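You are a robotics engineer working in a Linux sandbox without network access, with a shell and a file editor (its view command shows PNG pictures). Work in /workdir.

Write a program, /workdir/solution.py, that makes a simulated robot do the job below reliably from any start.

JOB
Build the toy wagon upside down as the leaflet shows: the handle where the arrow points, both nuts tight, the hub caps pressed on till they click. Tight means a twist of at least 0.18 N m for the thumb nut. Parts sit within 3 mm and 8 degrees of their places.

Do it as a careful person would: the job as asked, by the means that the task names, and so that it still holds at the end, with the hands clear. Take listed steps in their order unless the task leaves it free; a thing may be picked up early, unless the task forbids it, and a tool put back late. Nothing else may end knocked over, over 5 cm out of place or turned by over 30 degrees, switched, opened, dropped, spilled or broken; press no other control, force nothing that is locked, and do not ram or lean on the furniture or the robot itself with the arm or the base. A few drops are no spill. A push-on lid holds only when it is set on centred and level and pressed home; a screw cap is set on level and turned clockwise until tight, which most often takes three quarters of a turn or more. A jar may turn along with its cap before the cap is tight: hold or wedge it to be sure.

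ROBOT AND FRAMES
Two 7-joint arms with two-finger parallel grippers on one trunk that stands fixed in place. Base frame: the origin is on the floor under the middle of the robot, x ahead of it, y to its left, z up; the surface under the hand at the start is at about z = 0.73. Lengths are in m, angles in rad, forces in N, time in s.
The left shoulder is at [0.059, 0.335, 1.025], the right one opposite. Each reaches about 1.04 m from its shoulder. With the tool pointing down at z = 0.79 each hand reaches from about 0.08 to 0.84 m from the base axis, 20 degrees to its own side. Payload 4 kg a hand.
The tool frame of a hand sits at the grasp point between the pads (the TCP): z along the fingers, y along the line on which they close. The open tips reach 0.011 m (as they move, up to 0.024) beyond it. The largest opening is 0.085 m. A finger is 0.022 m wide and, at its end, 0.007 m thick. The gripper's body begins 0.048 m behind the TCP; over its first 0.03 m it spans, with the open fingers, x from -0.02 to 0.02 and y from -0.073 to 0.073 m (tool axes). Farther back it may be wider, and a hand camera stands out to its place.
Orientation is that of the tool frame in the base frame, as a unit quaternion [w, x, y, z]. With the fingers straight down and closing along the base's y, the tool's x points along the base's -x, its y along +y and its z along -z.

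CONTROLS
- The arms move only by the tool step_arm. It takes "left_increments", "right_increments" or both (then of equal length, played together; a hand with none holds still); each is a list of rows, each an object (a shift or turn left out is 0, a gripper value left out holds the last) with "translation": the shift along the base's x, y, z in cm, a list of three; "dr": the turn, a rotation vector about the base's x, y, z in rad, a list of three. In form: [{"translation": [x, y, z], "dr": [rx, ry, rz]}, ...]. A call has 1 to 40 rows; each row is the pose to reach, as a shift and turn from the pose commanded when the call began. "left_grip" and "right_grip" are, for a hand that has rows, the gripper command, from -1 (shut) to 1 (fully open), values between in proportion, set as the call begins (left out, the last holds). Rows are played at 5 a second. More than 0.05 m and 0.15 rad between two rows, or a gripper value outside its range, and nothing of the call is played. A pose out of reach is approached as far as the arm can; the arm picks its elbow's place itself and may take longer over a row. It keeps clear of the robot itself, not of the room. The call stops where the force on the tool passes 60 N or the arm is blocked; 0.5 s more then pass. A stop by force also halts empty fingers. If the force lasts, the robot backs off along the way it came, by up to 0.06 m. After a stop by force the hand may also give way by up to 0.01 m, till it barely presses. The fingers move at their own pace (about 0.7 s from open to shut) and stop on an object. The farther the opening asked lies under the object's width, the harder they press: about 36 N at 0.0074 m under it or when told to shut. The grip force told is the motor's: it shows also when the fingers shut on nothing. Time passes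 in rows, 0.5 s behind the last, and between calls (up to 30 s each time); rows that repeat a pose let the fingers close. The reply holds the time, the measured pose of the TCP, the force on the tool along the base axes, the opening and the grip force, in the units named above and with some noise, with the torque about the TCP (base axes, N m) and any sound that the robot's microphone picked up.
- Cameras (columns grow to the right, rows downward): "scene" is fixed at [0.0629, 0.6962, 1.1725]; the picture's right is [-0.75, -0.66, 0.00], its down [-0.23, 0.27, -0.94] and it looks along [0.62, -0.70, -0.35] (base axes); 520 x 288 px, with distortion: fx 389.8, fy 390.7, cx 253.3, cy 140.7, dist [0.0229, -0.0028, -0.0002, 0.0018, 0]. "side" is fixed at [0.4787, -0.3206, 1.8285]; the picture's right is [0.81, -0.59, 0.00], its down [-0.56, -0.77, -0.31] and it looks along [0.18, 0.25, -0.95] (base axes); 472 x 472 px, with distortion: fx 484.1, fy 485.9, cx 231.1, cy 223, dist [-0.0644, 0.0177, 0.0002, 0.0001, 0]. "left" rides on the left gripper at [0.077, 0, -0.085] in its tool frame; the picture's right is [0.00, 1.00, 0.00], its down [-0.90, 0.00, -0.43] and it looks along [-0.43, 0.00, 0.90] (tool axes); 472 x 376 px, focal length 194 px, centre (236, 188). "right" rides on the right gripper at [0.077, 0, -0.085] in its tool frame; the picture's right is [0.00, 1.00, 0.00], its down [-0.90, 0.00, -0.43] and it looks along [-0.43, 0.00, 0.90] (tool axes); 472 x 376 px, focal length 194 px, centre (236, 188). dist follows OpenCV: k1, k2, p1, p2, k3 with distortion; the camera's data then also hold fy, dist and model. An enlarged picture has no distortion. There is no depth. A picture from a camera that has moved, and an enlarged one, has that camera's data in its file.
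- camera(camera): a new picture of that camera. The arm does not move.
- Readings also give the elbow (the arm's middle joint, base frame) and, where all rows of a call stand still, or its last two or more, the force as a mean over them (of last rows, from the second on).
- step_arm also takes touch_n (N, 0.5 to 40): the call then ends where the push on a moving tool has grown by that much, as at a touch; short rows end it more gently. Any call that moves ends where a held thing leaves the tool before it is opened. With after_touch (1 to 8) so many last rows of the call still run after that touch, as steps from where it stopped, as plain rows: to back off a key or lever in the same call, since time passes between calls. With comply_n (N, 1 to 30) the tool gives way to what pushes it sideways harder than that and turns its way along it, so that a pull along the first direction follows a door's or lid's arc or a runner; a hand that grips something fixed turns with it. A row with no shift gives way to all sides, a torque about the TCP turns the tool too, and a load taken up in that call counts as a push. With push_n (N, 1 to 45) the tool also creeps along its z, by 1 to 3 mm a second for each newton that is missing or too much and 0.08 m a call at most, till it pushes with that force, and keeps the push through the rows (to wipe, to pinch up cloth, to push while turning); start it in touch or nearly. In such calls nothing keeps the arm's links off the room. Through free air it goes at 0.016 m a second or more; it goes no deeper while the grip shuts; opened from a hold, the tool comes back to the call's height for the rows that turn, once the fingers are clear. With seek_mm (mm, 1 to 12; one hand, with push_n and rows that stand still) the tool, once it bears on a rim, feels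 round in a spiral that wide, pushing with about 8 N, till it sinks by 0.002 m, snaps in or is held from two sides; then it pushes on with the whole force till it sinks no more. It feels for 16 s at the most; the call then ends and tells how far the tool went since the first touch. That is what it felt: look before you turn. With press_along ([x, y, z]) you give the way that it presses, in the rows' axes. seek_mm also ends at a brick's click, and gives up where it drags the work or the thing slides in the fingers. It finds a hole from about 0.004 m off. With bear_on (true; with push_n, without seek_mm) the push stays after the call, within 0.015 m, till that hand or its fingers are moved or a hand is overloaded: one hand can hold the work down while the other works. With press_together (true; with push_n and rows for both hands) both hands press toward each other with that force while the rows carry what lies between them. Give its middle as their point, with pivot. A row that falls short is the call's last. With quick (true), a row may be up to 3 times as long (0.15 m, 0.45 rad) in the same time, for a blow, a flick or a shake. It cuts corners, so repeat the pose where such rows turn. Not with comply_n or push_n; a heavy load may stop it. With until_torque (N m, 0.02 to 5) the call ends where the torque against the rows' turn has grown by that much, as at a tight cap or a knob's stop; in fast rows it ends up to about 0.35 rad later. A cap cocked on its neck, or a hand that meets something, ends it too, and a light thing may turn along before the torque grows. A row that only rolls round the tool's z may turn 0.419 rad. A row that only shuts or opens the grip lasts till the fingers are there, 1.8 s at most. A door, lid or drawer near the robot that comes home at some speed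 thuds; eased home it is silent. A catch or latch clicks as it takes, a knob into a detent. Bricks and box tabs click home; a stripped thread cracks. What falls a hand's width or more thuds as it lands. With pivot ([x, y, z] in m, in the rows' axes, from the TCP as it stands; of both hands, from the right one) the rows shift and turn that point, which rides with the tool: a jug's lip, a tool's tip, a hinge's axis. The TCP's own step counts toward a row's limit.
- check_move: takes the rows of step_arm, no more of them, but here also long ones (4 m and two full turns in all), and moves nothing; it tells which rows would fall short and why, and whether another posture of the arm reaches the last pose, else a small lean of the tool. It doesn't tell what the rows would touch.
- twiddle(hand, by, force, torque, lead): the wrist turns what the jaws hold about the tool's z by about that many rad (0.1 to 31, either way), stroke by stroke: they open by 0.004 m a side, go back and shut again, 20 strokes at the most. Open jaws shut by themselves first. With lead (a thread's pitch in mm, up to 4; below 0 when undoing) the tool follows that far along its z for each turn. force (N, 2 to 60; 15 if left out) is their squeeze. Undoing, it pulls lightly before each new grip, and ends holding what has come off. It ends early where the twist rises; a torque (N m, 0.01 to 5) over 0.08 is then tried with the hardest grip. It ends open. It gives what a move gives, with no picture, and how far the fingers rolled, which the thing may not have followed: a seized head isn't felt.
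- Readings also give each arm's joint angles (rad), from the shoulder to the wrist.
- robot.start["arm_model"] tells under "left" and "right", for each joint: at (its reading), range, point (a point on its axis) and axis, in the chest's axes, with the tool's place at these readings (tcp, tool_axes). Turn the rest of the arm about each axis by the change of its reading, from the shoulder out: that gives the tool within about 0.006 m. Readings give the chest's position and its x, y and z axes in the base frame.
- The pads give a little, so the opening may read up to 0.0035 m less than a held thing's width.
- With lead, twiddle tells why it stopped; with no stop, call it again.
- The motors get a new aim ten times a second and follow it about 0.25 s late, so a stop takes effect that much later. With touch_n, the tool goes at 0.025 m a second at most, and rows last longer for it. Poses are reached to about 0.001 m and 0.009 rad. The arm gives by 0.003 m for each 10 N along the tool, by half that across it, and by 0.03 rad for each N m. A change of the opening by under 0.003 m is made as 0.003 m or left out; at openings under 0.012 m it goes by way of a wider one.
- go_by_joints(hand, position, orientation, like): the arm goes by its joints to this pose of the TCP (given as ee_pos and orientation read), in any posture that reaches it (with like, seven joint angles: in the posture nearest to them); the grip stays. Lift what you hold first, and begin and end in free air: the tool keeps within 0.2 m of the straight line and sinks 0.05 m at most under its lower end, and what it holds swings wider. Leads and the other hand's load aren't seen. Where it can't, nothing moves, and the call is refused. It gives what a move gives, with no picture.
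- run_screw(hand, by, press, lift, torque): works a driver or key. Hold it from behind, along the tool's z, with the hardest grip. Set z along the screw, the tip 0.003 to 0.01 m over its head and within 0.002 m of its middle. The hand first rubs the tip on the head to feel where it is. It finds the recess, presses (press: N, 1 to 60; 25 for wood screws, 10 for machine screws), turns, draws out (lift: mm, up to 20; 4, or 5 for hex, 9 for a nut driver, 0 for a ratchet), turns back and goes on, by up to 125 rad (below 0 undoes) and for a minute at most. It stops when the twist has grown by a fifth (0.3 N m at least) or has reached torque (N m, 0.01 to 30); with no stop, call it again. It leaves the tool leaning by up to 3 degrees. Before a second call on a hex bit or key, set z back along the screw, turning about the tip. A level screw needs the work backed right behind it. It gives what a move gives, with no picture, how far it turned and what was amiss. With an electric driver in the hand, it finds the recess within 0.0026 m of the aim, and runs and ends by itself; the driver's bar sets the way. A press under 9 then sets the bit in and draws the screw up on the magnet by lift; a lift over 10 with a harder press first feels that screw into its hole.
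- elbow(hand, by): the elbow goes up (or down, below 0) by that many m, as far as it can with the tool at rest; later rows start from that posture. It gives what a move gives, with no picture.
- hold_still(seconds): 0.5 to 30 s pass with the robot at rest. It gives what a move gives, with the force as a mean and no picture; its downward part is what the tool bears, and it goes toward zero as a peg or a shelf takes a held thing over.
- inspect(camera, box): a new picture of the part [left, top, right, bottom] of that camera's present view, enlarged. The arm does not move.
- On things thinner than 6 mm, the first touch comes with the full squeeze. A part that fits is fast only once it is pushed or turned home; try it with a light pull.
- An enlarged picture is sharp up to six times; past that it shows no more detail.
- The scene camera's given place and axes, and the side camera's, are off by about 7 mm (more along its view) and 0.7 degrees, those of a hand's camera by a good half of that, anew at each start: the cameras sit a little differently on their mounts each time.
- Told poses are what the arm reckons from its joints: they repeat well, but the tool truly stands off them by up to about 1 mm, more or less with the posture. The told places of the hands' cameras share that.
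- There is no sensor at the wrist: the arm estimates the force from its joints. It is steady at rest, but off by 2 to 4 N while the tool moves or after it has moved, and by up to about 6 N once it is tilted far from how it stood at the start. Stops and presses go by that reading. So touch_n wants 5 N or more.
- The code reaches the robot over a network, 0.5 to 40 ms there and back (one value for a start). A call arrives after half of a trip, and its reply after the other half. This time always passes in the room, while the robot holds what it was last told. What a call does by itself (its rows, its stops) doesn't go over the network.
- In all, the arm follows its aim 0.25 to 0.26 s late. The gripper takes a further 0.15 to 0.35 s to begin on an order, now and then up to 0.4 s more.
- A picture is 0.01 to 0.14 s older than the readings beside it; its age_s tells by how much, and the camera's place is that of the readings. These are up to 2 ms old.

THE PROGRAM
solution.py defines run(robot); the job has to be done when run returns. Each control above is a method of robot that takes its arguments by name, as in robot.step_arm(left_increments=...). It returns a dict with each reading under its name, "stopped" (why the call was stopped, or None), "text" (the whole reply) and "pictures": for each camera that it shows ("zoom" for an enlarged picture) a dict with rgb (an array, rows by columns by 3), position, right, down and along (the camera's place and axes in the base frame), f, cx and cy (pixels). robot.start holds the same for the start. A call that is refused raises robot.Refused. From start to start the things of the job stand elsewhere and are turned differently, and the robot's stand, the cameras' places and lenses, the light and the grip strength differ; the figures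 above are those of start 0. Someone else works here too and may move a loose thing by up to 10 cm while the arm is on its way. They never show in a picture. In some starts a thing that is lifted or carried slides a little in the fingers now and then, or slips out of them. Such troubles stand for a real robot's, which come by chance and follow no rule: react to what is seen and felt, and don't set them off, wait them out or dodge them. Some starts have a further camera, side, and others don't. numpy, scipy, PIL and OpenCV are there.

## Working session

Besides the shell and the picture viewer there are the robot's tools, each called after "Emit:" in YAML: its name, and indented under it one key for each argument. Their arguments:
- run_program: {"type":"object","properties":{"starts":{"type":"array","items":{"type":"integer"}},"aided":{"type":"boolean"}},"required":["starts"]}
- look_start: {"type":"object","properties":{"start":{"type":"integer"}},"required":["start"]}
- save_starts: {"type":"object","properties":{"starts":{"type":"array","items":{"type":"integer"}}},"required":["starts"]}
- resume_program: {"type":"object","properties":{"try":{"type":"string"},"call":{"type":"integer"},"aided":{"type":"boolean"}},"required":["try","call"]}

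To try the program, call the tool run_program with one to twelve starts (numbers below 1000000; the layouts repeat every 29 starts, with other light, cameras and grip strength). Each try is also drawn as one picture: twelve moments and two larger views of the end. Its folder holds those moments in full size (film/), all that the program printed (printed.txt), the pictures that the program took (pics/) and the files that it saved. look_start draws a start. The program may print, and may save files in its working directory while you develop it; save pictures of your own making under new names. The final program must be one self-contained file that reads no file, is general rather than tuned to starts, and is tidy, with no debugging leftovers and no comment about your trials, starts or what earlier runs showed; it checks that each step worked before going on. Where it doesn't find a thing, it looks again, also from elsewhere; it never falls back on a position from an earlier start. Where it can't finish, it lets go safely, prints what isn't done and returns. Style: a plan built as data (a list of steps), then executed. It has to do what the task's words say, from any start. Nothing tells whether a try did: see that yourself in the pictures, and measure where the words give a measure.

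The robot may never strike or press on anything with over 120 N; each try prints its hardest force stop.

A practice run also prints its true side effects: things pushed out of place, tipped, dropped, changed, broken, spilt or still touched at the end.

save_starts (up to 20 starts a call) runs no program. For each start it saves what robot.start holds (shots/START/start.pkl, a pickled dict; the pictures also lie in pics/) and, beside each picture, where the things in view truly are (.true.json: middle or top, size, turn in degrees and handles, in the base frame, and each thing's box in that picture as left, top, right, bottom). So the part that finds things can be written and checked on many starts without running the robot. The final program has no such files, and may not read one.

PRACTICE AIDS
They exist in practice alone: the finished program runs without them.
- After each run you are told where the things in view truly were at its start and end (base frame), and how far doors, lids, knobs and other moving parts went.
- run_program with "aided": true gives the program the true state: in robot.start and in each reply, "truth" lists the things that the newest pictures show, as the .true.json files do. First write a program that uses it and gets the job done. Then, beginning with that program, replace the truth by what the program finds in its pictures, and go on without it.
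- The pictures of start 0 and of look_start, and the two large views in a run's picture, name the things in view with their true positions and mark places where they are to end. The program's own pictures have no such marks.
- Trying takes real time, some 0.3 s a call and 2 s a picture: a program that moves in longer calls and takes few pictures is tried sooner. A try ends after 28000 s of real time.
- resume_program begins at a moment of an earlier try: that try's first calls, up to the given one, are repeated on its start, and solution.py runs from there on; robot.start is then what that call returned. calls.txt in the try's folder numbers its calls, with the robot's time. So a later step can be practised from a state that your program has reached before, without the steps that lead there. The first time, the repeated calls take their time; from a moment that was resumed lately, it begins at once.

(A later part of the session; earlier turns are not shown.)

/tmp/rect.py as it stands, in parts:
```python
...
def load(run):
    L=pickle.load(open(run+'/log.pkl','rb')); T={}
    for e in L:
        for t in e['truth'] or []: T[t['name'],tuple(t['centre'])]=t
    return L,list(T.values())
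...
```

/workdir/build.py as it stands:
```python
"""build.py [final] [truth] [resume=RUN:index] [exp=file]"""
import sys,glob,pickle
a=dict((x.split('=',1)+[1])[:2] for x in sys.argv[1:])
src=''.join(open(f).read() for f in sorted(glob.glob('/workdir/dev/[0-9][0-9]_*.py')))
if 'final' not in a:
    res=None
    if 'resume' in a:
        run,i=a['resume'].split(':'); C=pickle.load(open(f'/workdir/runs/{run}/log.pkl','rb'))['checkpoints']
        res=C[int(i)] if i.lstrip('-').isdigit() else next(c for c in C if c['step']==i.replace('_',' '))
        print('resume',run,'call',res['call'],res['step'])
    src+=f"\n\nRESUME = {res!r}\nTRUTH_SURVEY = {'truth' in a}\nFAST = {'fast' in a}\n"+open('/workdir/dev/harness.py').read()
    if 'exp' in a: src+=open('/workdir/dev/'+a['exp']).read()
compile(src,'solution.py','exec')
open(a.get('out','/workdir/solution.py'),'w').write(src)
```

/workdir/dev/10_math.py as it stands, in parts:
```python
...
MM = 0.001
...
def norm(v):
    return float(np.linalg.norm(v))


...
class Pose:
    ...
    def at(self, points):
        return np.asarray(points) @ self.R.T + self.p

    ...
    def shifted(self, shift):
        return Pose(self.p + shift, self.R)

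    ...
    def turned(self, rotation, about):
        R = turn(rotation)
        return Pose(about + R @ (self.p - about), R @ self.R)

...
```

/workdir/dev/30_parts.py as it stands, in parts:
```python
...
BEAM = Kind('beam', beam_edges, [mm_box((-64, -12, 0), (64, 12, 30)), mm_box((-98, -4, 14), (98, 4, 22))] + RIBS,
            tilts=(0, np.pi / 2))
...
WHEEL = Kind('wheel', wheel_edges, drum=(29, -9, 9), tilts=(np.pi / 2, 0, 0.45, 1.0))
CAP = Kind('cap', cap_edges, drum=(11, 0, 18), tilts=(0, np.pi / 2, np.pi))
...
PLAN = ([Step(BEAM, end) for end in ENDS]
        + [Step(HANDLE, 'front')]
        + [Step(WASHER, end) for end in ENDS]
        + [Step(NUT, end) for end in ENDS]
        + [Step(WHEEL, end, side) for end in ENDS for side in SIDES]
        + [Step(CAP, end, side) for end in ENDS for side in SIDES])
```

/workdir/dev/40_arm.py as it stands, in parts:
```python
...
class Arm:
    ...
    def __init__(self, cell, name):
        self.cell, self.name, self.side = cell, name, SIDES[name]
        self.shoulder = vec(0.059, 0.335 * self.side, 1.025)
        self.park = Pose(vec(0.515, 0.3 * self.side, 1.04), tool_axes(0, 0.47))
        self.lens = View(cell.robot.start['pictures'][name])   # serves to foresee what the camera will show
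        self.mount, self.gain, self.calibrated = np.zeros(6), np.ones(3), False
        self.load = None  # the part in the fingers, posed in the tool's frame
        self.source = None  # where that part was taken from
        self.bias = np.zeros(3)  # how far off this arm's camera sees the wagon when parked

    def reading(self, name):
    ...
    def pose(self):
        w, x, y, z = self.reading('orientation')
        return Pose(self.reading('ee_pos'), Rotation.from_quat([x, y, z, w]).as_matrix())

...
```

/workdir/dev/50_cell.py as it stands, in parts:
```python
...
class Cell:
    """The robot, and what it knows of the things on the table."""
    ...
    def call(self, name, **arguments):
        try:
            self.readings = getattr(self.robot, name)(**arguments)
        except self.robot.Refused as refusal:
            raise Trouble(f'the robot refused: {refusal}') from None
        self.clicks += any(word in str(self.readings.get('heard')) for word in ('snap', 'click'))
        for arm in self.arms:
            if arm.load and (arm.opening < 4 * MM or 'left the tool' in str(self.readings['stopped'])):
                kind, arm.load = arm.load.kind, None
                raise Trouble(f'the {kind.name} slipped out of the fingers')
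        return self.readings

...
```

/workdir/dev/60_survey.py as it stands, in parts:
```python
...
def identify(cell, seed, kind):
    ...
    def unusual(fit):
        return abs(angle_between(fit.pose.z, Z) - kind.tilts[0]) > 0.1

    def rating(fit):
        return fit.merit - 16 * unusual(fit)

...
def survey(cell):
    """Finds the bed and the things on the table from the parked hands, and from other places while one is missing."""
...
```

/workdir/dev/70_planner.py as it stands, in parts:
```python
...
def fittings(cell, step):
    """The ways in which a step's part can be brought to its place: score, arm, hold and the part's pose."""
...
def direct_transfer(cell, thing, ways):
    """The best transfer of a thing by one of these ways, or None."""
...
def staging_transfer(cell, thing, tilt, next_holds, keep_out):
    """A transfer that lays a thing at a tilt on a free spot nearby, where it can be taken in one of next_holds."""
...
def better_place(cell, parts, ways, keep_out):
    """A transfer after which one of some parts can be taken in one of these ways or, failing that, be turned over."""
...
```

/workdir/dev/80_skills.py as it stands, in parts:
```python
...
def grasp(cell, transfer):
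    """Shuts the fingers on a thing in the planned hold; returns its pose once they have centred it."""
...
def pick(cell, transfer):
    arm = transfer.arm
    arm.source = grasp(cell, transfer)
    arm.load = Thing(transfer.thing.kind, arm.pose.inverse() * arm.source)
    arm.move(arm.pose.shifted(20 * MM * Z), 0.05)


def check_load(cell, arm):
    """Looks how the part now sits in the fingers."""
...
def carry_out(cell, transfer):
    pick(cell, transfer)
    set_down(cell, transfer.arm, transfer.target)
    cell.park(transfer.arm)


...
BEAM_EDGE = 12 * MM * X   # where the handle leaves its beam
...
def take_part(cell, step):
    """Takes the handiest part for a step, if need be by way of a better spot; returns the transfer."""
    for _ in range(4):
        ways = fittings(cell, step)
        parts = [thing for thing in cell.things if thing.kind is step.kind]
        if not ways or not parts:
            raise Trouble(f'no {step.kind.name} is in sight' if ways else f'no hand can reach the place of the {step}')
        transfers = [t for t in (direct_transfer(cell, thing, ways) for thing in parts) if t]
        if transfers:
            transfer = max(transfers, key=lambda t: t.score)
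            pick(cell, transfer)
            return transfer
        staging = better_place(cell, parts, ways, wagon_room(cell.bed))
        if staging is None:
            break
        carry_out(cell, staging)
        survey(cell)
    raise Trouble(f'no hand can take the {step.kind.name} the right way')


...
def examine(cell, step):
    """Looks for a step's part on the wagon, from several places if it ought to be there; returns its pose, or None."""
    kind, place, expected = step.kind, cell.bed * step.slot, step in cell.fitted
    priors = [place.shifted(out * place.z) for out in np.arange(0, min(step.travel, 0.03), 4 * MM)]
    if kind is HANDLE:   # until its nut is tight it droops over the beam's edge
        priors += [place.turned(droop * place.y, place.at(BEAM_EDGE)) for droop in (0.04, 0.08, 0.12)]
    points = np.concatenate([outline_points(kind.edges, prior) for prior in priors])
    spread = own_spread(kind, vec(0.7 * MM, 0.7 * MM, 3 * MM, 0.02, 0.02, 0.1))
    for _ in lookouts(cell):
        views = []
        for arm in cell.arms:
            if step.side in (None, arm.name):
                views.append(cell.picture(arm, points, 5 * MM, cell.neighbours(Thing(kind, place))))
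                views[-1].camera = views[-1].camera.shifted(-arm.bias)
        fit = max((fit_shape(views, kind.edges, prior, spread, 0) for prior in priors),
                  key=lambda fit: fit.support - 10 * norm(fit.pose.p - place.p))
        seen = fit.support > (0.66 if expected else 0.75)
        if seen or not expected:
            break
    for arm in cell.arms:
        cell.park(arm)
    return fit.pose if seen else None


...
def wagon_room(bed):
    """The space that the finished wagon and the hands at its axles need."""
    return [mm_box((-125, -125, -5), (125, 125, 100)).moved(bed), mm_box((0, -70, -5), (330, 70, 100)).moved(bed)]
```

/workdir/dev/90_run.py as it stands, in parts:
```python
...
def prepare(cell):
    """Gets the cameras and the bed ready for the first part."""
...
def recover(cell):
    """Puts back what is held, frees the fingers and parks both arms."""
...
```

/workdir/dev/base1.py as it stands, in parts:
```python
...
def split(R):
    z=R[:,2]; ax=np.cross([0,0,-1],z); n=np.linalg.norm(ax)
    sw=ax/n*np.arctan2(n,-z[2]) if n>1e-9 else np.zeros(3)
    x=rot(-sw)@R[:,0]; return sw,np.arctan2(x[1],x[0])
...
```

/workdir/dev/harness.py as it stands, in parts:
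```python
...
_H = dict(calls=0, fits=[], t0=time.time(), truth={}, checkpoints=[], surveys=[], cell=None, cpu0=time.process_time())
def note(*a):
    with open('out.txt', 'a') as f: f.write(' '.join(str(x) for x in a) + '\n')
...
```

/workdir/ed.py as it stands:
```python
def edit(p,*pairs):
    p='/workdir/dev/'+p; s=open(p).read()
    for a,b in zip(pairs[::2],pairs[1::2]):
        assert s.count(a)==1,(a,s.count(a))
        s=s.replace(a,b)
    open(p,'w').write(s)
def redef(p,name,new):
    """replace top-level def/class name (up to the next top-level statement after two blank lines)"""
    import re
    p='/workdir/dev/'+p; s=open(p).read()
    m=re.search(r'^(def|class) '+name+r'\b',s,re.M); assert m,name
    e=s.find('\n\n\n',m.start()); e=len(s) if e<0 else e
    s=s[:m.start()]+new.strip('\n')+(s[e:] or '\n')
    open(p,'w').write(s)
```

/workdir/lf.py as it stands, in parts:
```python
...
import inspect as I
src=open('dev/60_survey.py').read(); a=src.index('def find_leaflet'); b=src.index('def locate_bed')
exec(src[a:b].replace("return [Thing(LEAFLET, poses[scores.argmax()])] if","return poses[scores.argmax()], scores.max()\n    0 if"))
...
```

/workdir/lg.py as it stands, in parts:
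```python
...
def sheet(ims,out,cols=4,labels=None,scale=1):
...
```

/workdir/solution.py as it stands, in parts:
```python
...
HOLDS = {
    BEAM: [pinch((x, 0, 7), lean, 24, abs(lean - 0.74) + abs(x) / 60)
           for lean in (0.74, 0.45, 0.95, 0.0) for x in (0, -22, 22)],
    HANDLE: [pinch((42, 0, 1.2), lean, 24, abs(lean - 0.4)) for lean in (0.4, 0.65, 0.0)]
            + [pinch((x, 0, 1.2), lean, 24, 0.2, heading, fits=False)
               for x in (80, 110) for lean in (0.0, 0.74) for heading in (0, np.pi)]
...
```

```bash
cd /workdir && cat dev/harness.py dev/x5.py dev/x3.py; cat tr.sh v.sh; nproc
```

```text
# ================================================================ development harness
import pickle, time, traceback, sys, os
np.set_printoptions(precision=1, suppress=True, linewidth=220)
_H = dict(calls=0, fits=[], t0=time.time(), truth={}, checkpoints=[], surveys=[], cell=None, cpu0=time.process_time())
def note(*a):
    with open('out.txt', 'a') as f: f.write(' '.join(str(x) for x in a) + '\n')
def mmv(v): return np.round(np.asarray(v) * 1000, 1)
def swivel(r, h):
    w, x, y, z = r[h + '_orientation']; P = Pose(r[h + '_ee_pos'], Rotation.from_quat([x, y, z, w]).as_matrix()); S = vec(.059, .335 * SIDES[h], 1.025)
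    u = unit(P.p - WRIST * P.z - S); e = np.array(r[h + '_elbow']) - S; out = unit(np.cross(Z, u)); up = np.cross(u, out); q = r[h + '_joint angles']
    _H.setdefault('joints', []).append((_H['calls'], h, q, P.p, P.R))
    return 'sw %.1f q %.1f %.1f %.1f' % (np.arctan2(e @ out * SIDES[h], e @ up), *q[4:])
class Spy:
    def __init__(s, r): s._r = r; s.start = r.start; s.Refused = r.Refused
    def __getattr__(s, name):
        def f(**k):
            _H['calls'] += 1; _H.setdefault('wall0', time.strftime('%H:%M:%S'))
            t1 = time.time(); r = getattr(s._r, name)(**k); t1 = time.time() - t1
            if r.get('truth') is not None: _H['last_truth'] = r['truth']
            if 'left_ee_pos' in r:
                hs = [h for h in SIDES if h + '_increments' in k or k.get('hand') == h] or list(SIDES)
                extra = {a: b for a, b in r.items() if a not in STD and 'allow' not in a and 'mean' not in a and 'still press' not in a and not a.startswith('stopped')}
                opts = {a: (np.round(b, 2) if isinstance(b, (float, list)) else b) for a, b in k.items() if 'incr' not in a and a not in ('hand', 'position', 'orientation', 'like', 'touch_n')}
                fr = sys._getframe(1); names = []
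                while fr and len(names) < 6: names.append(fr.f_code.co_name); fr = fr.f_back
                who = next((n for n in names if n not in ('call', 'play', 'move', 'creep', 'grip', 'wrapped')), '')
                for h in hs:
                    note(f"  #{_H['calls']} {r['time']:.0f}s {who} {name if name != 'step_arm' else len(k[h + '_increments'])} {h[0]}", mmv(r[h + '_ee_pos']), 'F', np.array(r[h + '_ft_force']),
                         'Tz %.2f' % r[h + '_ft_torque'][2] if name == 'twiddle' or 'push_n' in k or 'until_torque' in k else '', swivel(r, h), 'w %.1f/%.0f' % (1000 * r[h + '_grip_width'], r[h + '_gripper_force']), opts or '', str(r['stopped'] or '').replace('the force on the tool changed by as much as was asked; the commanded pose now lies on the row\'s line, as far along as the tool got', 'TOUCH').replace('stopped in row', 'row'), extra or '', 'REAL %.0f' % t1 if t1 > 8 else '')
            return r
        return f
STD = {'time', 'text', 'stopped', 'pictures', 'truth', 'chest position', 'chest axes'} | {f'{h}_{k}' for h in SIDES for k in ('ee_pos', 'orientation', 'ft_force', 'ft_torque', 'grip_width', 'gripper_force', 'joint angles', 'elbow')}
def pack(view):
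    return dict(jpg=cv2.imencode('.png', np.clip(view.rgb, 0, 255).round().astype('u1'))[1], f=view.f, centre=view.centre, told=(view.told.p, view.told.R), camera=(view.camera.p, view.camera.R),
                screens=[(b.low, b.high, b.pose.p, b.pose.R) for b in view.screens])
_fit_shape = fit_shape
def fit_shape(views, shape, prior, spread, reach=4 * MM):
    fit = _fit_shape(views, shape, prior, spread, reach)
    fr = sys._getframe(1); names = []
    while fr and len(names) < 6: names.append(fr.f_code.co_name); fr = fr.f_back
    if 'identify' in names or 'examine' in names:
        _H['last_fits'] = _H.get('last_fits', []) + [(views, fit)]
        return fit
    who = next((n for n in names if n not in ('close_look', 'grasp', 'sight', 'wrapped')), '')
    _H['fits'].append(dict(view=pack(views[0]), shape=shape.__name__, prior=(prior.p, prior.R), pose=(fit.pose.p, fit.pose.R), spread=spread, reach=reach, support=fit.support, who=who, call=_H['calls'], truth=_H.get('last_truth')))
    note(f"  fit{len(_H['fits']) - 1} {who} {shape.__name__} sup {fit.support:.2f} n {fit.count} at", mmv(fit.pose.p), 'd', mmv(fit.pose.p - prior.p), 'dr', np.degrees(rotvec(fit.pose.R @ prior.R.T)))
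    return fit
def traced(name, show=lambda *a, **k: ''):
    fn = globals()[name]
    def wrapped(*a, **k):
        note(f"{name} {show(*a, **k)} [#{_H['calls']} cpu {time.process_time() - _H['cpu0']:.0f} real {time.time() - _H['t0']:.0f}]")
        try: return fn(*a, **k)
        except Trouble as e:
            if not getattr(e, 'noted', 0): note('TROUBLE', name, e); e.noted = 1
            raise
    globals()[name] = wrapped
def show_transfer(cell, t):
    a = lambda p: np.round(t.arm.attitude(p * t.hold.tool), 2).tolist()
    return f"{t.arm.name} {t.thing.kind.name} {mmv(t.pose.p)} {a(t.pose)} -> {mmv(t.target.p)} {a(t.target)} score {t.score:.2f}"
def checkpoint(cell, step):
    _H['cell'] = cell
    _H['checkpoints'].append(dict(call=_H['calls'], step=str(step), mounts=[a.mount.tolist() for a in cell.arms], gains=[a.gain.tolist() for a in cell.arms], cal=[a.calibrated for a in cell.arms],
                                  bed=[*cell.bed.p.tolist(), cell.bed.yaw], fitted=[PLAN.index(s) for s in cell.fitted], fixtures=[(t.kind.name, t.pose.p.tolist(), t.pose.yaw) for t in cell.things if t.kind not in HOLDS]))
    return step
_examine = examine
def examine(cell, step):
    _H['last_fits'] = []; r = _examine(cell, step); views, fit = max(_H['last_fits'], key=lambda e: e[1].support); place = cell.bed * step.slot
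    _H.setdefault('exams', []).append(dict(views=[pack(v) for v in views], step=PLAN.index(step), on=step in cell.fitted, bed=(cell.bed.p, cell.bed.R), pose=(fit.pose.p, fit.pose.R), support=fit.support, truth=_H.get('last_truth')))
    note(f"  exam{len(_H['exams']) - 1} {step} on={step in cell.fitted} sup {fit.support:.2f} n {fit.count} off", mmv(place.local(fit.pose.p)), np.degrees(rotvec(place.R.T @ fit.pose.R)))
    return r
def truth_things(T):
    out = []
    for t in T:
        c, yaw, n = np.array(t['centre']), np.radians(t['yaw']), t['name']
        foot = vec(c[0], c[1], t['foot_top_z'][0])
        if n == 'wagon bed': out.append(Thing(BED, upright(foot, wrap(yaw + np.pi / 2))))
        if n == 'axle beam': out.append(Thing(BEAM, upright(foot, yaw)))
        if n == 'wagon handle': out.append(Thing(HANDLE, upright(foot - 0.0717 * level(yaw + np.pi / 2), yaw + np.pi / 2)))
        if n == 'thick washer': out.append(Thing(WASHER, upright(foot)))
        if n == 'thumb nut': out.append(Thing(NUT, upright(foot)))
        if n == 'hub cap': out.append(Thing(CAP, upright(foot)))
        if n == 'wagon wheel':
            z = level(yaw + np.pi / 2)
            out.append(Thing(WHEEL, Pose(c, np.stack([Z, np.cross(z, Z), z], axis=1)) if t['tilt'] > 45 else upright(c)))
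        if n == 'hub cap' and t['tilt'] > 45: out[-1].pose = upright(c)
    return out
def truth_survey(cell):
    found = []
    for arm in cell.arms: cell.park(arm) if cell.bed else None
    for arm in cell.arms:
        left = 56 if arm.side < 0 else 126
        v = arm.look(box=[left, 0, left + 290, 231]); T = _H['last_truth']
        _H['surveys'].append(dict(view=pack(v), arm=arm.name, truth=T, fitted=[PLAN.index(s) for s in cell.fitted], opening=arm.opening, tool=(arm.pose.p, arm.pose.R)))
        if cell.bed:
            f = _fit_shape([v], bed_edges, next(t.pose for t in truth_things(T) if t.kind is BED), ON_TABLE); arm.seen = f.pose.p
        found += [t for t in truth_things(T) if not any(t.kind is o.kind and norm(t.pose.p - o.pose.p) < .003 for o in found)]
    cell.bed = next(t.pose for t in found if t.kind is BED)
    for arm in cell.arms: arm.bias = getattr(arm, 'seen', cell.bed.p) - cell.bed.p
    note('  bias', [mmv(a.bias).tolist() for a in cell.arms], 'tilted', [(t['name'], t['centre'], t['yaw'], t['tilt']) for s in _H['surveys'][-2:] for t in s['truth'] if t['centre'][2] < .77 and t['tilt'] > 3 and not (t['name'] == 'wagon wheel' and t['centre'][2] > .762)])
    note('  truth on wagon', [(t.kind.name, mmv(cell.bed.local(t.pose.p)).tolist()) for t in found if t.kind is not BED and t.pose.p[2] > .765], 'bed', mmv(cell.bed.p), round(np.degrees(cell.bed.yaw)))
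    fixtures = [t for t in cell.things if t.kind not in HOLDS]
    if not fixtures:
        for kind, fix, side in ((WHEEL, RACK, 1), (WHEEL, RACK, -1), (WASHER, STAND, 0)):
            a, b = [t.pose.p for t in found if t.kind is kind and t.pose.p[1] * side >= 0]
            fixtures.append(Thing(fix, upright(vec(*(a + b)[:2] / 2, TABLE), bearing(b - a))))
    cell.things = fixtures + [t for t in found if t.kind is not BED and t.pose.p[2] < .768]
def restore(cell, c):
    for a, m, g, k in zip(cell.arms, c['mounts'], c['gains'], c['cal']): a.mount, a.gain, a.calibrated = np.array(m), np.array(g), k
    cell.bed = upright(c['bed'][:3], c['bed'][3]); cell.fitted = [PLAN[i] for i in c['fitted']]; cell.fast = set(cell.fitted)
    cell.things = [Thing(globals()[n.upper()], upright(p, y)) for n, p, y in c['fixtures']]
_Cell = Cell
def Cell(robot):
    if RESUME:
        robot.start = dict(robot.start); robot.start['pictures'] = {h: robot.camera(camera=h)['pictures'][h] for h in SIDES}
        robot.start.update({k: v for k, v in robot.hold_still(seconds=0.5).items() if k != 'pictures'})
    cell = _H['cell'] = _Cell(robot)
    if RESUME: restore(cell, RESUME)
    return cell
_run = run
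def run(robot):
    if RESUME: _H['calls'] = RESUME['call']
    try: (globals().get('experiment') or _run)(Spy(robot))
    except Exception: note(traceback.format_exc()); print(traceback.format_exc()[-150:])
    finally:
        note('END', _H.get('wall0'), time.strftime('%H:%M:%S'), 'calls', _H['calls'], 'cpu %.0f real %.0f' % (time.process_time() - _H['cpu0'], time.time() - _H['t0']))
        pickle.dump({k: _H[k] for k in ('fits', 'checkpoints', 'surveys', 'joints', 'exams', 'ids') if k in _H}, open('log.pkl', 'wb'))
_identify, _overview, _survey = identify, overview, survey
def identify(cell, seed, kind):
    _H['last_fits'] = []; r = _identify(cell, seed, kind); views, fit = next((e for e in _H['last_fits'] if r and e[1].pose is r.pose), None) or max(_H['last_fits'], key=lambda e: e[1].merit)
    _H.setdefault('ids', []).append(dict(view=pack(views[0]), kind=kind.name, ok=bool(r), pose=(fit.pose.p, fit.pose.R), support=fit.support, count=fit.count, strength=seed.strength, call=_H['calls']))
    if not r or fit.support < .8 or seed.strength == 1: note(f"  id{len(_H['ids']) - 1} {kind.name} {'ok' if r else 'NO'} {seed.arm.name[0]} s {seed.strength:.2f} sup {fit.support:.2f}/{fit.count} at", mmv(fit.pose.p), 'tilt %.2f' % angle_between(fit.pose.z, Z))
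    return r
def overview(arm):
    r = _overview(arm); _H['seen'] = _H.get('seen', []) + (_H.get('last_truth') or [])
    _H['surveys'].append(dict(view=pack(r[0]), arm=arm.name, truth=_H.get('last_truth'), fitted=[PLAN.index(s) for s in arm.cell.fitted], opening=arm.opening, tool=(arm.pose.p, arm.pose.R), mount=arm.mount, call=_H['calls']))
    return r
def survey(cell):
    _H['seen'] = []; n, m = len(_H['surveys']), len(_H.get('ids', []))
    try: _survey(cell)
    finally:
        odd = []
        for t in cell.wagon()[:1] + cell.things:
            c = [o for o in _H['seen'] if o['name'].endswith(t.kind.name)]; tilt = np.degrees(angle_between(t.pose.z, Z))
            mid = t.pose.at((t.kind.cloud.min(0) + t.kind.cloud.max(0)) / 2) if t.kind is HANDLE else t.middle
            if c:
                o = min(c, key=lambda o: norm(vec(*o['centre']) - mid)); d = 1000 * norm((vec(*o['centre']) - mid)[:2])
                if d > 3.5 or abs(tilt - o['tilt']) > 8: odd.append('ODD %s %s err %.0f tilt %.0f/%.0f' % (t.kind.name, mmv(mid), d, tilt, o['tilt']))
            if t.kind in HOLDS and abs(tilt - np.degrees(t.kind.tilts[0])) > 8: odd.append('TILTED %s %s %.0f' % (t.kind.name, mmv(mid), tilt))
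        gone = {l.kind.name: missing(cell, l) for l in LOOKS if missing(cell, l)}
        if cell.bed: note(f"  ov{n} x{(len(_H['surveys']) - n) // 2} ids {len(_H.get('ids', [])) - m} bed", mmv(cell.bed.p[:2]), '%.1f' % np.degrees(cell.bed.yaw), 'bias', mmv(cell.arms[0].bias), 'MISSING %s' % gone if gone and all(a.calibrated for a in cell.arms) else '', *odd,
                          *(['leaflet %s %.2f' % (mmv(t.pose.p[:2]), t.pose.yaw) for t in cell.things if t.kind is LEAFLET] if n == 0 else []))
if TRUTH_SURVEY: survey = truth_survey
traced('pick', show_transfer); traced('fit_part', checkpoint)
for _n in ('calibrate', 'slide_bed', 'set_down', 'line_up', 'survey', 'recover', 'mend', 'review'): traced(_n)
if FAST:
    def tighten(cell, arm, step):
        let_go(cell, arm); cell.fast.add(step)
    _is_home = is_home
    def is_home(cell, step, pose): return pose is not None if step.kind is NUT else _is_home(cell, step, pose)

# drops on purpose, to test the recovery
_INJ = dict(rows=None, todo=None)
_getattr = Spy.__getattr__
def _inj_getattr(s, name):
    f = _getattr(s, name)
    def g(**k):
        cell = _H['cell']; arm = cell and next((a for a in cell.arms if a.load and a.name + '_increments' in k), None)
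        if name != 'step_arm' or not arm or _INJ['rows'] is None or arm.name + '_grip' in k: return f(**k)
        key = arm.name + '_increments'; rows = k[key]; n = max(_INJ['rows'], 0)
        if n >= len(rows): _INJ['rows'] -= len(rows); return f(**k)
        _INJ['rows'] = None; zero = dict(translation=[0, 0, 0], dr=[0, 0, 0]); base = rows[n - 1] if n else zero
        if n: f(**{key: rows[:n]})
        rest = [{a: list(np.subtract(r[a], base[a])) for a in r} for r in (rows[n:] + rows[-1:] * 3)[:4]]
        r = f(**{key: rest, arm.name + '_grip': 2 * (arm.opening + 0.006) / OPEN - 1})
        note('TROUBLE INJECTED drop of', arm.load.kind.name, 'at', mmv(r[arm.name + '_ee_pos'])); _INJ['dropped'] = arm.load.kind.name
        return f(**{key: [zero] * 5, arm.name + '_grip': -1.0})
    return g
Spy.__getattr__ = _inj_getattr
_take_part = take_part
def take_part(cell, step):
    t = _take_part(cell, step)
    if step in _INJ['todo']: _INJ['todo'].remove(step); _INJ['rows'] = int(_INJ['rng'].integers(0, 16))
    return t
_survey2 = survey
def survey(cell):
    _survey2(cell); n = _INJ.pop('dropped', None)
    if n: note('TROUBLE LIES', sorted({(tuple(t['centre']), t['tilt']) for t in _H['seen'] if t['name'].endswith(n)}))
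def experiment(robot):
    rng = _INJ['rng'] = np.random.default_rng(int(1e4 * robot.start['left_ee_pos'][0]))
    of = lambda *kinds: [s for s in PLAN if s.kind in kinds]
    _INJ['todo'] = [g[i] for g, n in ((of(BEAM, HANDLE), 1), (of(WASHER, NUT), 1), (of(WHEEL), 1), (of(CAP), 2)) for i in rng.choice(len(g), n, replace=False)]
    cell = Cell(robot)
    for step in PLAN:
        needs = {CAP: Step(WHEEL, step.end, step.side), NUT: Step(WASHER, step.end), WASHER: Step(HANDLE if step.end == 'front' else BEAM, step.end), BEAM: None}.get(step.kind, Step(BEAM, step.end))
        if needs and needs not in cell.fitted: continue
        fault = accomplish(cell, step)
        if fault: print(f'Trouble with the {step}: {fault}.'); note('TROUBLE GAVE UP', step, fault)

def mosaic(cell, out):
    entry = []
    for arm in cell.arms:
        left = 56 + 35 * arm.side; g, arm.gain = arm.gain, np.ones(3)
        whole = pack(arm.look(box=[left, 0, left + 360, 287])); T = _H['last_truth']
        tiles = [((left + 120 * i, 96 * j), pack(arm.look(box=[left + 120 * i, 96 * j, left + 120 * i + 120, 96 * j + 96]))) for i in range(3) for j in range(3)]
        entry.append(dict(view=whole, tiles=tiles, truth=T, opening=arm.opening, tool=(arm.pose.p, arm.pose.R), mount=arm.mount)); arm.gain = g
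    out.append(entry); pickle.dump(out, open('mosaic.pkl', 'wb'))
def experiment(robot):
    cell = Cell(robot); out = []; rng = np.random.default_rng(int(1e4 * robot.start['left_ee_pos'][0]))
    for arm in cell.arms: arm.move(arm.park); arm.straighten()
    survey(cell)
    for arm in cell.arms: calibrate(cell, arm); cell.park(arm)
    survey(cell); mosaic(cell, out); first = [t.pose.p for t in cell.things]
    for kind in (CAP, CAP, CAP, NUT, NUT, WASHER, WHEEL, WHEEL, BEAM, BEAM):
        try:
            options = [(takes(cell, t, arm, hold), t, arm, hold) for t in cell.things if t.kind is kind and min(norm(t.pose.p - p) for p in first) < 0.002 for arm in cell.arms for hold in HOLDS[kind]]
            options = [o for o in options if o[0][1] is not None]
            if not options: continue
            (s, pose), t, arm, hold = max(options, key=lambda o: o[0][0] - o[3].cost)
            pick(cell, Transfer(s, arm, t, pose, hold, pose)); h = rng.uniform(0.0, 0.07)
            arm.move(arm.pose.shifted(h * Z), 0.1); arm.load = None
            arm.play([arm.pose.shifted(k * 0.01 * unit(vec(0, -0.5 * arm.side, 1))) for k in range(1, 6)], grip=arm.opening + 0.015)
            cell.park(arm); survey(cell)
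            T = [x for s in _H['surveys'][-2:] for x in s['truth'] if x['name'].endswith(kind.name)]
            x = min(T, key=lambda x: norm(vec(*x['centre']) - t.middle)); note('DROP', kind.name, 'h %.0f' % (1000 * h + 30), 'moved', mmv(vec(*x['centre']) - t.middle), 'tilt', x['tilt'])
        except Trouble as e:
            recover(cell); survey(cell)
    mosaic(cell, out)
#!/bin/bash
for d in /workdir/runs/$1_*; do echo "== ${d##*start} $(grep '^END' $d/out.txt | cut -d' ' -f4-)"; grep -n 'TROUBLE\|Error\|^mend' $d/out.txt | cut -c1-130 | head -${2:-8}; grep -n ' ov.*\(ODD [^b]\|MISSING\|TILTED\)' $d/out.txt | sed 's/bed.*bias \[[^]]*\]//; s/  */ /g' | cut -c1-170 | head -${3:-3}; done
#!/bin/bash
# v.sh RUN from to [width]
sed -n "$2,$3p" /workdir/runs/$1/out.txt | sed 's/np.float64//g; s/  */ /g; s/sw [-0-9.]* q [-0-9.]* [-0-9.]* [-0-9.]* //; s/.press_together.*)}//; s/{.[a-z]*_grip.: (\(.*\))}/g\1/' | cut -c1-${4:-170}
2
```

```bash
cd /workdir && python - <<'E'
from ed import *
edit('60_survey.py', "return fit.merit - 16 * unusual(fit)", "return fit.merit - (10 if kind is CAP else 16) * unusual(fit)")
edit('40_arm.py', "        self.source = None  # where that part was taken from\n", "        self.source = None  # where that part was taken from\n        self.width = 0.0  # how far it held the fingers open\n")
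edit('50_cell.py', "if arm.load and (arm.opening < 4 * MM or", "if arm.load and (arm.opening < arm.width - 5 * MM or")
edit('80_skills.py', "    arm.source = grasp(cell, transfer)\n", "    arm.source = grasp(cell, transfer)\n    arm.width = arm.opening\n",
"        transfers = [t for t in (direct_transfer(cell, thing, ways) for thing in parts) if t]\n",
"        level_ones = [thing for thing in parts if thing.kind.drum is not None or thing.pose.z[2] > 0.995]\n        transfers = [t for t in (direct_transfer(cell, thing, ways) for thing in level_ones) if t]\n",
"        priors += [place.turned(droop * place.y, place.at(BEAM_EDGE)) for droop in (0.04, 0.08, 0.12)]\n",
"        priors += [place.turned(droop * place.y, place.at(BEAM_EDGE)) for droop in (0.04, 0.08, 0.12)]\n        priors += [priors[-1].shifted(out * Z) for out in np.arange(4, 20, 4) * MM]\n")
E
grep -n "swing" dev/[0-9]*.py; cat st.py; cat li.py | head -40; python build.py
```

```text
dev/10_math.py:62:def swing(a, b):
"""statistics of identify over all seeds"""
exec(open('so.py').read().split("#MAIN")[0])
ALL='all' in sys.argv
if ALL: missing=lambda cell,look:1
def job(i):
    del LOG[:]; cell=setup(*M[i]); globals()['LOOKOUTS']=[]; survey(cell); out=[]
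    for e in LOG:
        k=e['kind']; v,shape,prior,f=next((x for x in e['fits'] if e['thing'] and x[3].pose is e['thing'].pose),None) or max(e['fits'],key=lambda x:x[3].merit)
        c=[o for o in cell.raw if o['name'].endswith(k.name)]; t=Thing(k,f.pose)
        mid=t.pose.at((k.cloud.min(0)+k.cloud.max(0))/2) if k is HANDLE else t.middle
        o=min(c,key=lambda o:norm(vec(*o['centre'])-mid)) if c else None
        out.append(dict(kind=k.name,m=i,ok=bool(e['thing']),err=1000*norm((vec(*o['centre'])-mid)[:2]) if o else 0,tt=o['tilt'] if o else 0,tilt=np.degrees(angle_between(f.pose.z,Z)),sup=f.support,n=f.count,
             shown=f.count/sum(x.facing.sum() for x in shape(f.pose.local(v.camera.p))),s=e['seed'].strength,tile=tile(e),usual=e['fits'][0][3].support,askew=e['fits'][-1][3].support))
    if not ALL: print(i,M[i],report(cell).split('}')[0],cell.robot.n)
    return out
M=mosaics(); cv2.setNumThreads(1)
import multiprocessing as mp
I=[a for a in sys.argv[1:] if a[0].isdigit()]
with mp.Pool(2) as P: out=sum(P.map(job,idxs(I[0]) if I else range(len(M)),1),[])
pickle.dump(out,open('/tmp/st.pkl','wb'))
for k in ('bed','wheel','handle','beam','cap','rack','stand','nut','washer'):
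    E=[e for e in out if e['kind']==k]; good=[e for e in E if e['ok'] and e['err']<8]
    print(k,len(good),'sup',np.percentile([e['sup'] for e in good],[0,10,50]),'shown',np.percentile([e['shown'] for e in good],[0,10,50]),'err',np.percentile([e['err'] for e in good],[50,90,100]))
    f=lambda e:'m%d %.2f/%.2f t%.0f/%.0f e%.0f'%(e['m'],e['sup'],e['shown'],e['tilt'],e['tt'],e['err'])
    for name,sel in (('FALSE',lambda e:e['ok'] and e['err']>=8),('REJ',lambda e:not e['ok'] and e['err']<8 and k not in('rack','stand')),('TILT',lambda e:e['ok'] and e['err']<8 and abs(e['tilt']-e['tt'])>7),('near',lambda e:not e['ok'] and e['err']>=8 and e['sup']>.66)):
        if any(map(sel,E)): print('   ',name,'; '.join(f(e) for e in E if sel(e))[:600])
"""li.py: identify again on stored pictures"""
exec(open('so.py').read().split("#MAIN")[0])
import re
def again(run,line,kind):
    L=loadlog(run); txt=open(f'runs/{run}/out.txt').read().split('\n'); n=int(re.search(r'ov(\d+)',next(l for l in txt[line-1:] if ' ov' in l)).group(1))
    S=L['surveys'][n:n+2]; T=[t for s in S for t in s['truth']]; look=next(l for l in LOOKS if l.kind is kind)
    t=max((t for t in T if t['name'].endswith(kind.name) and abs(t['centre'][2]-.7875)>.002),key=lambda t:t['tilt'])
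    e=next(e for e in L['ids'] if e['call']>S[0]['call'] and e['kind']==kind.name and norm((Thing(kind,Pose(*e['pose'])).middle-t['centre'])[:2])<.05)
    k=int(e['view']['told'][0][1]<0)
    class Q:
        start=START
        def inspect(s,camera,box):
            v=unpack(S[k]['view'] if box[2]-box[0]>350 else e['view']); P=v.told
            return {'pictures':{'zoom':dict(rgb=v.rgb,f=v.f,cx=v.centre[0]+.5,cy=v.centre[1]+.5,position=P.p,right=P.x,down=P.y,along=P.z)}}
    cell=Cell(Q()); cell.readings=dict(START); arm=cell.arms[k]; s=S[k]
    q=Rotation.from_matrix(s['tool'][1]).as_quat(); cell.readings.update({arm.name+'_ee_pos':s['tool'][0],arm.name+'_orientation':[q[3],*q[:3]],arm.name+'_grip_width':s['opening']}); arm.mount=s['mount']
    cell.bed=next(x.pose for x in truth_things(T) if x.kind is BED); cell.fitted=[PLAN[i] for i in s['fitted']]
    view,masks=overview(arm); arm.gain=np.ones(3); seed=min(seeds(arm,view,masks[look.colour],look),key=lambda s:norm(on_ray(s,t['centre'][2])-t['centre']))
    t0=time.time(); r=identify(cell,seed,kind); im,lab,_=tile(LOG[-1])
    print(run,lab,'%.0fs'%(time.time()-t0),'true',t['centre'],t['yaw'],t['tilt'],r and (r.pose.at((kind.cloud.min(0)+kind.cloud.max(0))/2).round(3).tolist(),round(np.degrees(r.pose.yaw)),round(np.degrees(angle_between(r.pose.z,Z)))),
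       sorted([(round(f[3].merit),round(f[3].support,2),round(np.degrees(angle_between(f[3].pose.z,Z)))) for f in LOG[-1]['fits']])[::-1][:7])
    return im,run+' '+lab
C=[('027_start89',139,BEAM),('027_start90',131,BEAM),('027_start93',149,BEAM),('027_start95',147,BEAM),('027_start92',196,HANDLE),('027_start96',208,HANDLE),('027_start97',198,HANDLE),('027_start98',196,HANDLE),('027_start90',429,CAP)]
O=[again(*c) for c in C]; sheet([o[0] for o in O],'/tmp/a.png',3,[o[1] for o in O],1.1)
```

```bash
cd /workdir && (OMP_NUM_THREADS=1 python st.py 2>&1 | tail -30)
```

```text
12 ('025_start62', 0) MISSING { 25
14 ('025_start64', 0) MISSING { 26
16 ('025_start67', 0) MISSING { 26
18 ('025_start69', 0) MISSING { 23
20 ('025_start71', 0) MISSING { 25
1 ('023_start32', 0) MISSING { 24
3 ('023_start35', 1) MISSING { 22
4 ('023_start36', 0) MISSING { 26
7 ('023_start44', 0) MISSING { 23
9 ('023_start46', 0) MISSING { 23
11 ('025_start59', 0) MISSING { 24
13 ('025_start63', 0) MISSING { 25
15 ('025_start66', 0) MISSING { 25
17 ('025_start68', 0) MISSING { 25
19 ('025_start70', 0) MISSING { 25
21 ('025_start73', 0) MISSING { 24
bed 44 sup [1. 1. 1.] shown [1. 1. 1.] err [1.25 1.98 2.67]
wheel 88 sup [0.85 0.9  0.99] shown [0.88 0.91 0.93] err [1.47 2.55 3.43]
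handle 22 sup [0.97 1.   1.  ] shown [0.94 0.99 1.  ] err [0.85 2.04 2.26]
    near m4 0.76/0.80 t13/0 e307; m4 0.75/0.76 t12/0 e308; m13 0.71/0.61 t19/0 e359
beam 43 sup [1. 1. 1.] shown [0.37 0.89 1.  ] err [0.88 1.61 1.95]
    near m8 0.78/0.86 t17/0 e25
cap 88 sup [0.88 0.97 1.  ] shown [0.45 0.8  1.  ] err [1.02 1.48 2.22]
    REJ m2 0.78/1.02 t90/0 e7
    TILT m3 0.88/1.00 t0/88 e1
rack 44 sup [0.78 0.97 0.98] shown [0.45 0.49 0.73] err [0. 0. 0.]
stand 22 sup [0.88 0.91 0.95] shown [0.84 1.   1.  ] err [0. 0. 0.]
nut 44 sup [0.9  0.92 1.  ] shown [0.83 0.83 1.  ] err [1.04 1.67 1.86]
washer 44 sup [0.83 0.87 0.94] shown [0.93 1.   1.  ] err [1.39 2.34 3.07]
    TILT m8 0.94/1.00 t21/170 e1
```

```bash
cd /workdir && OMP_NUM_THREADS=1 python st.py 8 2>&1 | head -3; python - <<'E'
import pickle,sys
sys.argv=['x']
exec(open('so.py').read().split("#MAIN")[0])
out=pickle.load(open('/tmp/st.pkl','rb'))
E=[e for e in out if e['kind'] in('beam','washer')]
sheet([e['tile'][0] for e in E],'/tmp/a.png',3,[e['tile'][1] for e in E],1.0)
E
OMP_NUM_THREADS=1 python li.py 2>&1 | tail -1; python - <<'E'
import pickle,sys
sys.argv=['x']
exec(open('/workdir/so.py').read().split("#MAIN")[0])
out=pickle.load(open('/tmp/st.pkl','rb'))
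E=[e for e in out if e['kind'] in('beam','washer')]
sheet([e['tile'][0] for e in E],'/tmp/b.png',3,[e['tile'][1] for e in E],1.0)
E
```

```text
8 ('023_start44', 1) MISSING { 24
bed 2 sup [1. 1. 1.] shown [1. 1. 1.] err [0.98 1.27 1.35]
wheel 4 sup [0.98 0.99 1.  ] shown [0.9  0.91 0.97] err [1.12 1.75 1.96]
027_start90 OK s0.79 0.97/80 t3.1 1s true [0.581, -0.224, 0.739] 118.0 180 ([0.582, -0.223, 0.739], 0, 180) [(76, 0.97, 180), (76, 0.97, 180), (68, 0.97, 179), (60, 0.97, 0), (41, 0.82, 90), (33, 0.76, 90), (31, 0.75, 90)]
```

View /tmp/b.png

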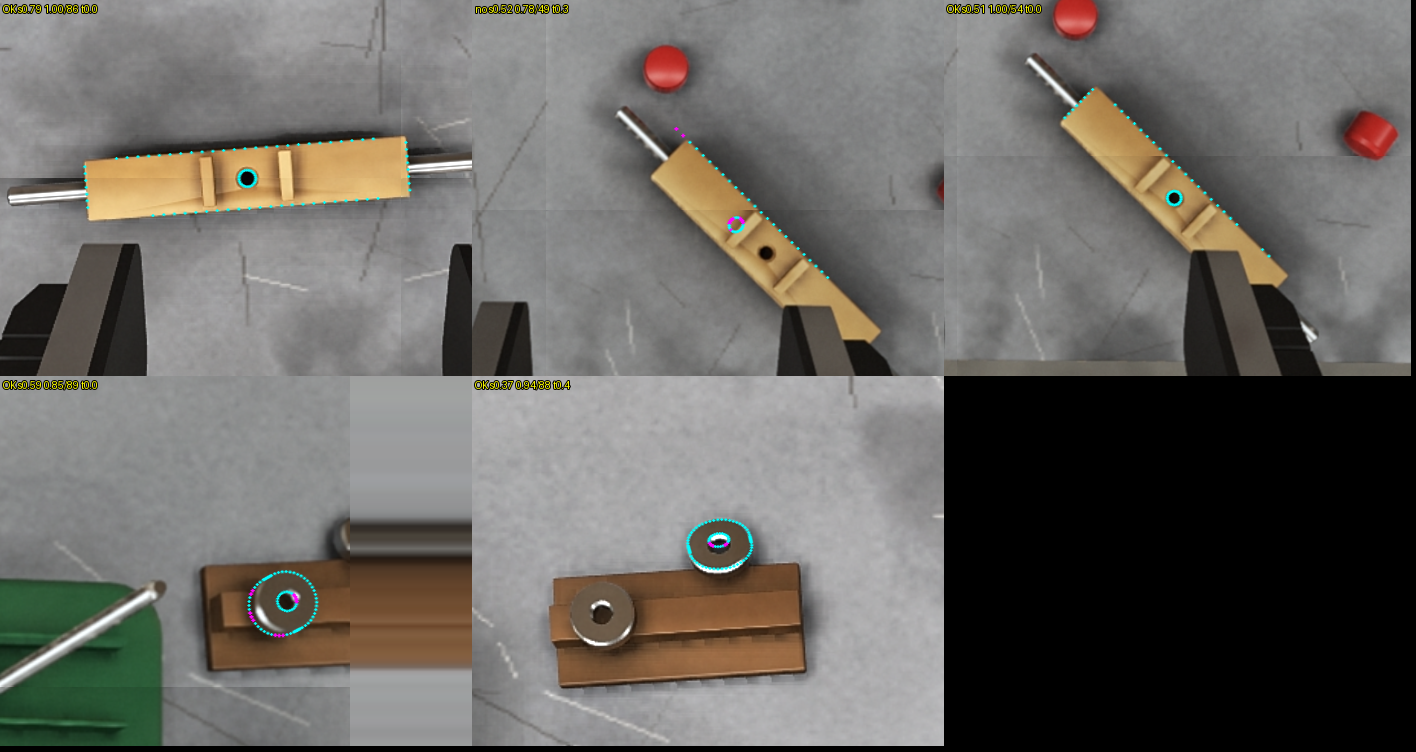

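```bash
cd /workdir && python - <<'E'
from ed import *
redef('10_math.py','swing','XXXX')
s=open('dev/10_math.py').read().replace('XXXX\n\n\n','');open('dev/10_math.py','w').write(s)
E
cat > dev/x6.py <<'E'

# lays parts in awkward ways first, then asks for them
ATTEMPTS = 3
def experiment(robot):
    rng = np.random.default_rng(int(1e4 * robot.start['left_ee_pos'][0]))
    cell = Cell(robot); survey(cell); prepare(cell)
    def lies_now(kind): note('TROUBLE LIES', sorted({(tuple(t['centre']), t['tilt']) for t in _H['seen'] if t['name'].endswith(kind.name) and abs(t['tilt'] - np.degrees(kind.tilts[0])) > 5}))
    for kind, tilts in ((CAP, (np.pi / 2,)), (WHEEL, (0,)), (BEAM, (np.pi / 2,)), (CAP, (np.pi / 2, np.pi))):
        try:
            parts = [t for t in cell.things if t.kind is kind]; rng.shuffle(parts)
            for tilt in tilts:
                t = next(filter(None, (staging_transfer(cell, p, tilt, list(product(cell.arms, HOLDS[kind])), wagon_room(cell.bed)) for p in parts)), None)
                if t is None: note('TROUBLE cannot set up', kind.name, tilt); break
                note('TROUBLE SETUP', kind.name, round(tilt, 2)); carry_out(cell, t); survey(cell); lies_now(kind)
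                parts = [min((p for p in cell.things if p.kind is kind), key=lambda p: norm(p.middle - t.target.p))]
            else:
                step = next(s for s in PLAN if s.kind is kind and s.side in (None, t.arm.name)); ways = fittings(cell, step)
                for k in range(5):
                    try:
                        d = direct_transfer(cell, parts[0], ways)
                        if d:
                            pick(cell, d); check_load(cell, d.arm); note('TROUBLE RESCUED', kind.name); recover(cell); survey(cell); break
                        t = better_place(cell, parts, ways, wagon_room(cell.bed))
                        if t is None: note('TROUBLE no staging'); break
                        carry_out(cell, t); where = t.target.p
                    except Trouble as e:
                        note('TROUBLE', e); recover(cell); where = parts[0].middle
                    survey(cell); lies_now(kind)
                    parts = [min((p for p in cell.things if p.kind is kind), key=lambda p: norm(p.middle - where))]
        except Trouble as e:
            note('TROUBLE outer', e); recover(cell); survey(cell)
E
python build.py fast exp=x6.py
```

```text
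(no output)
```

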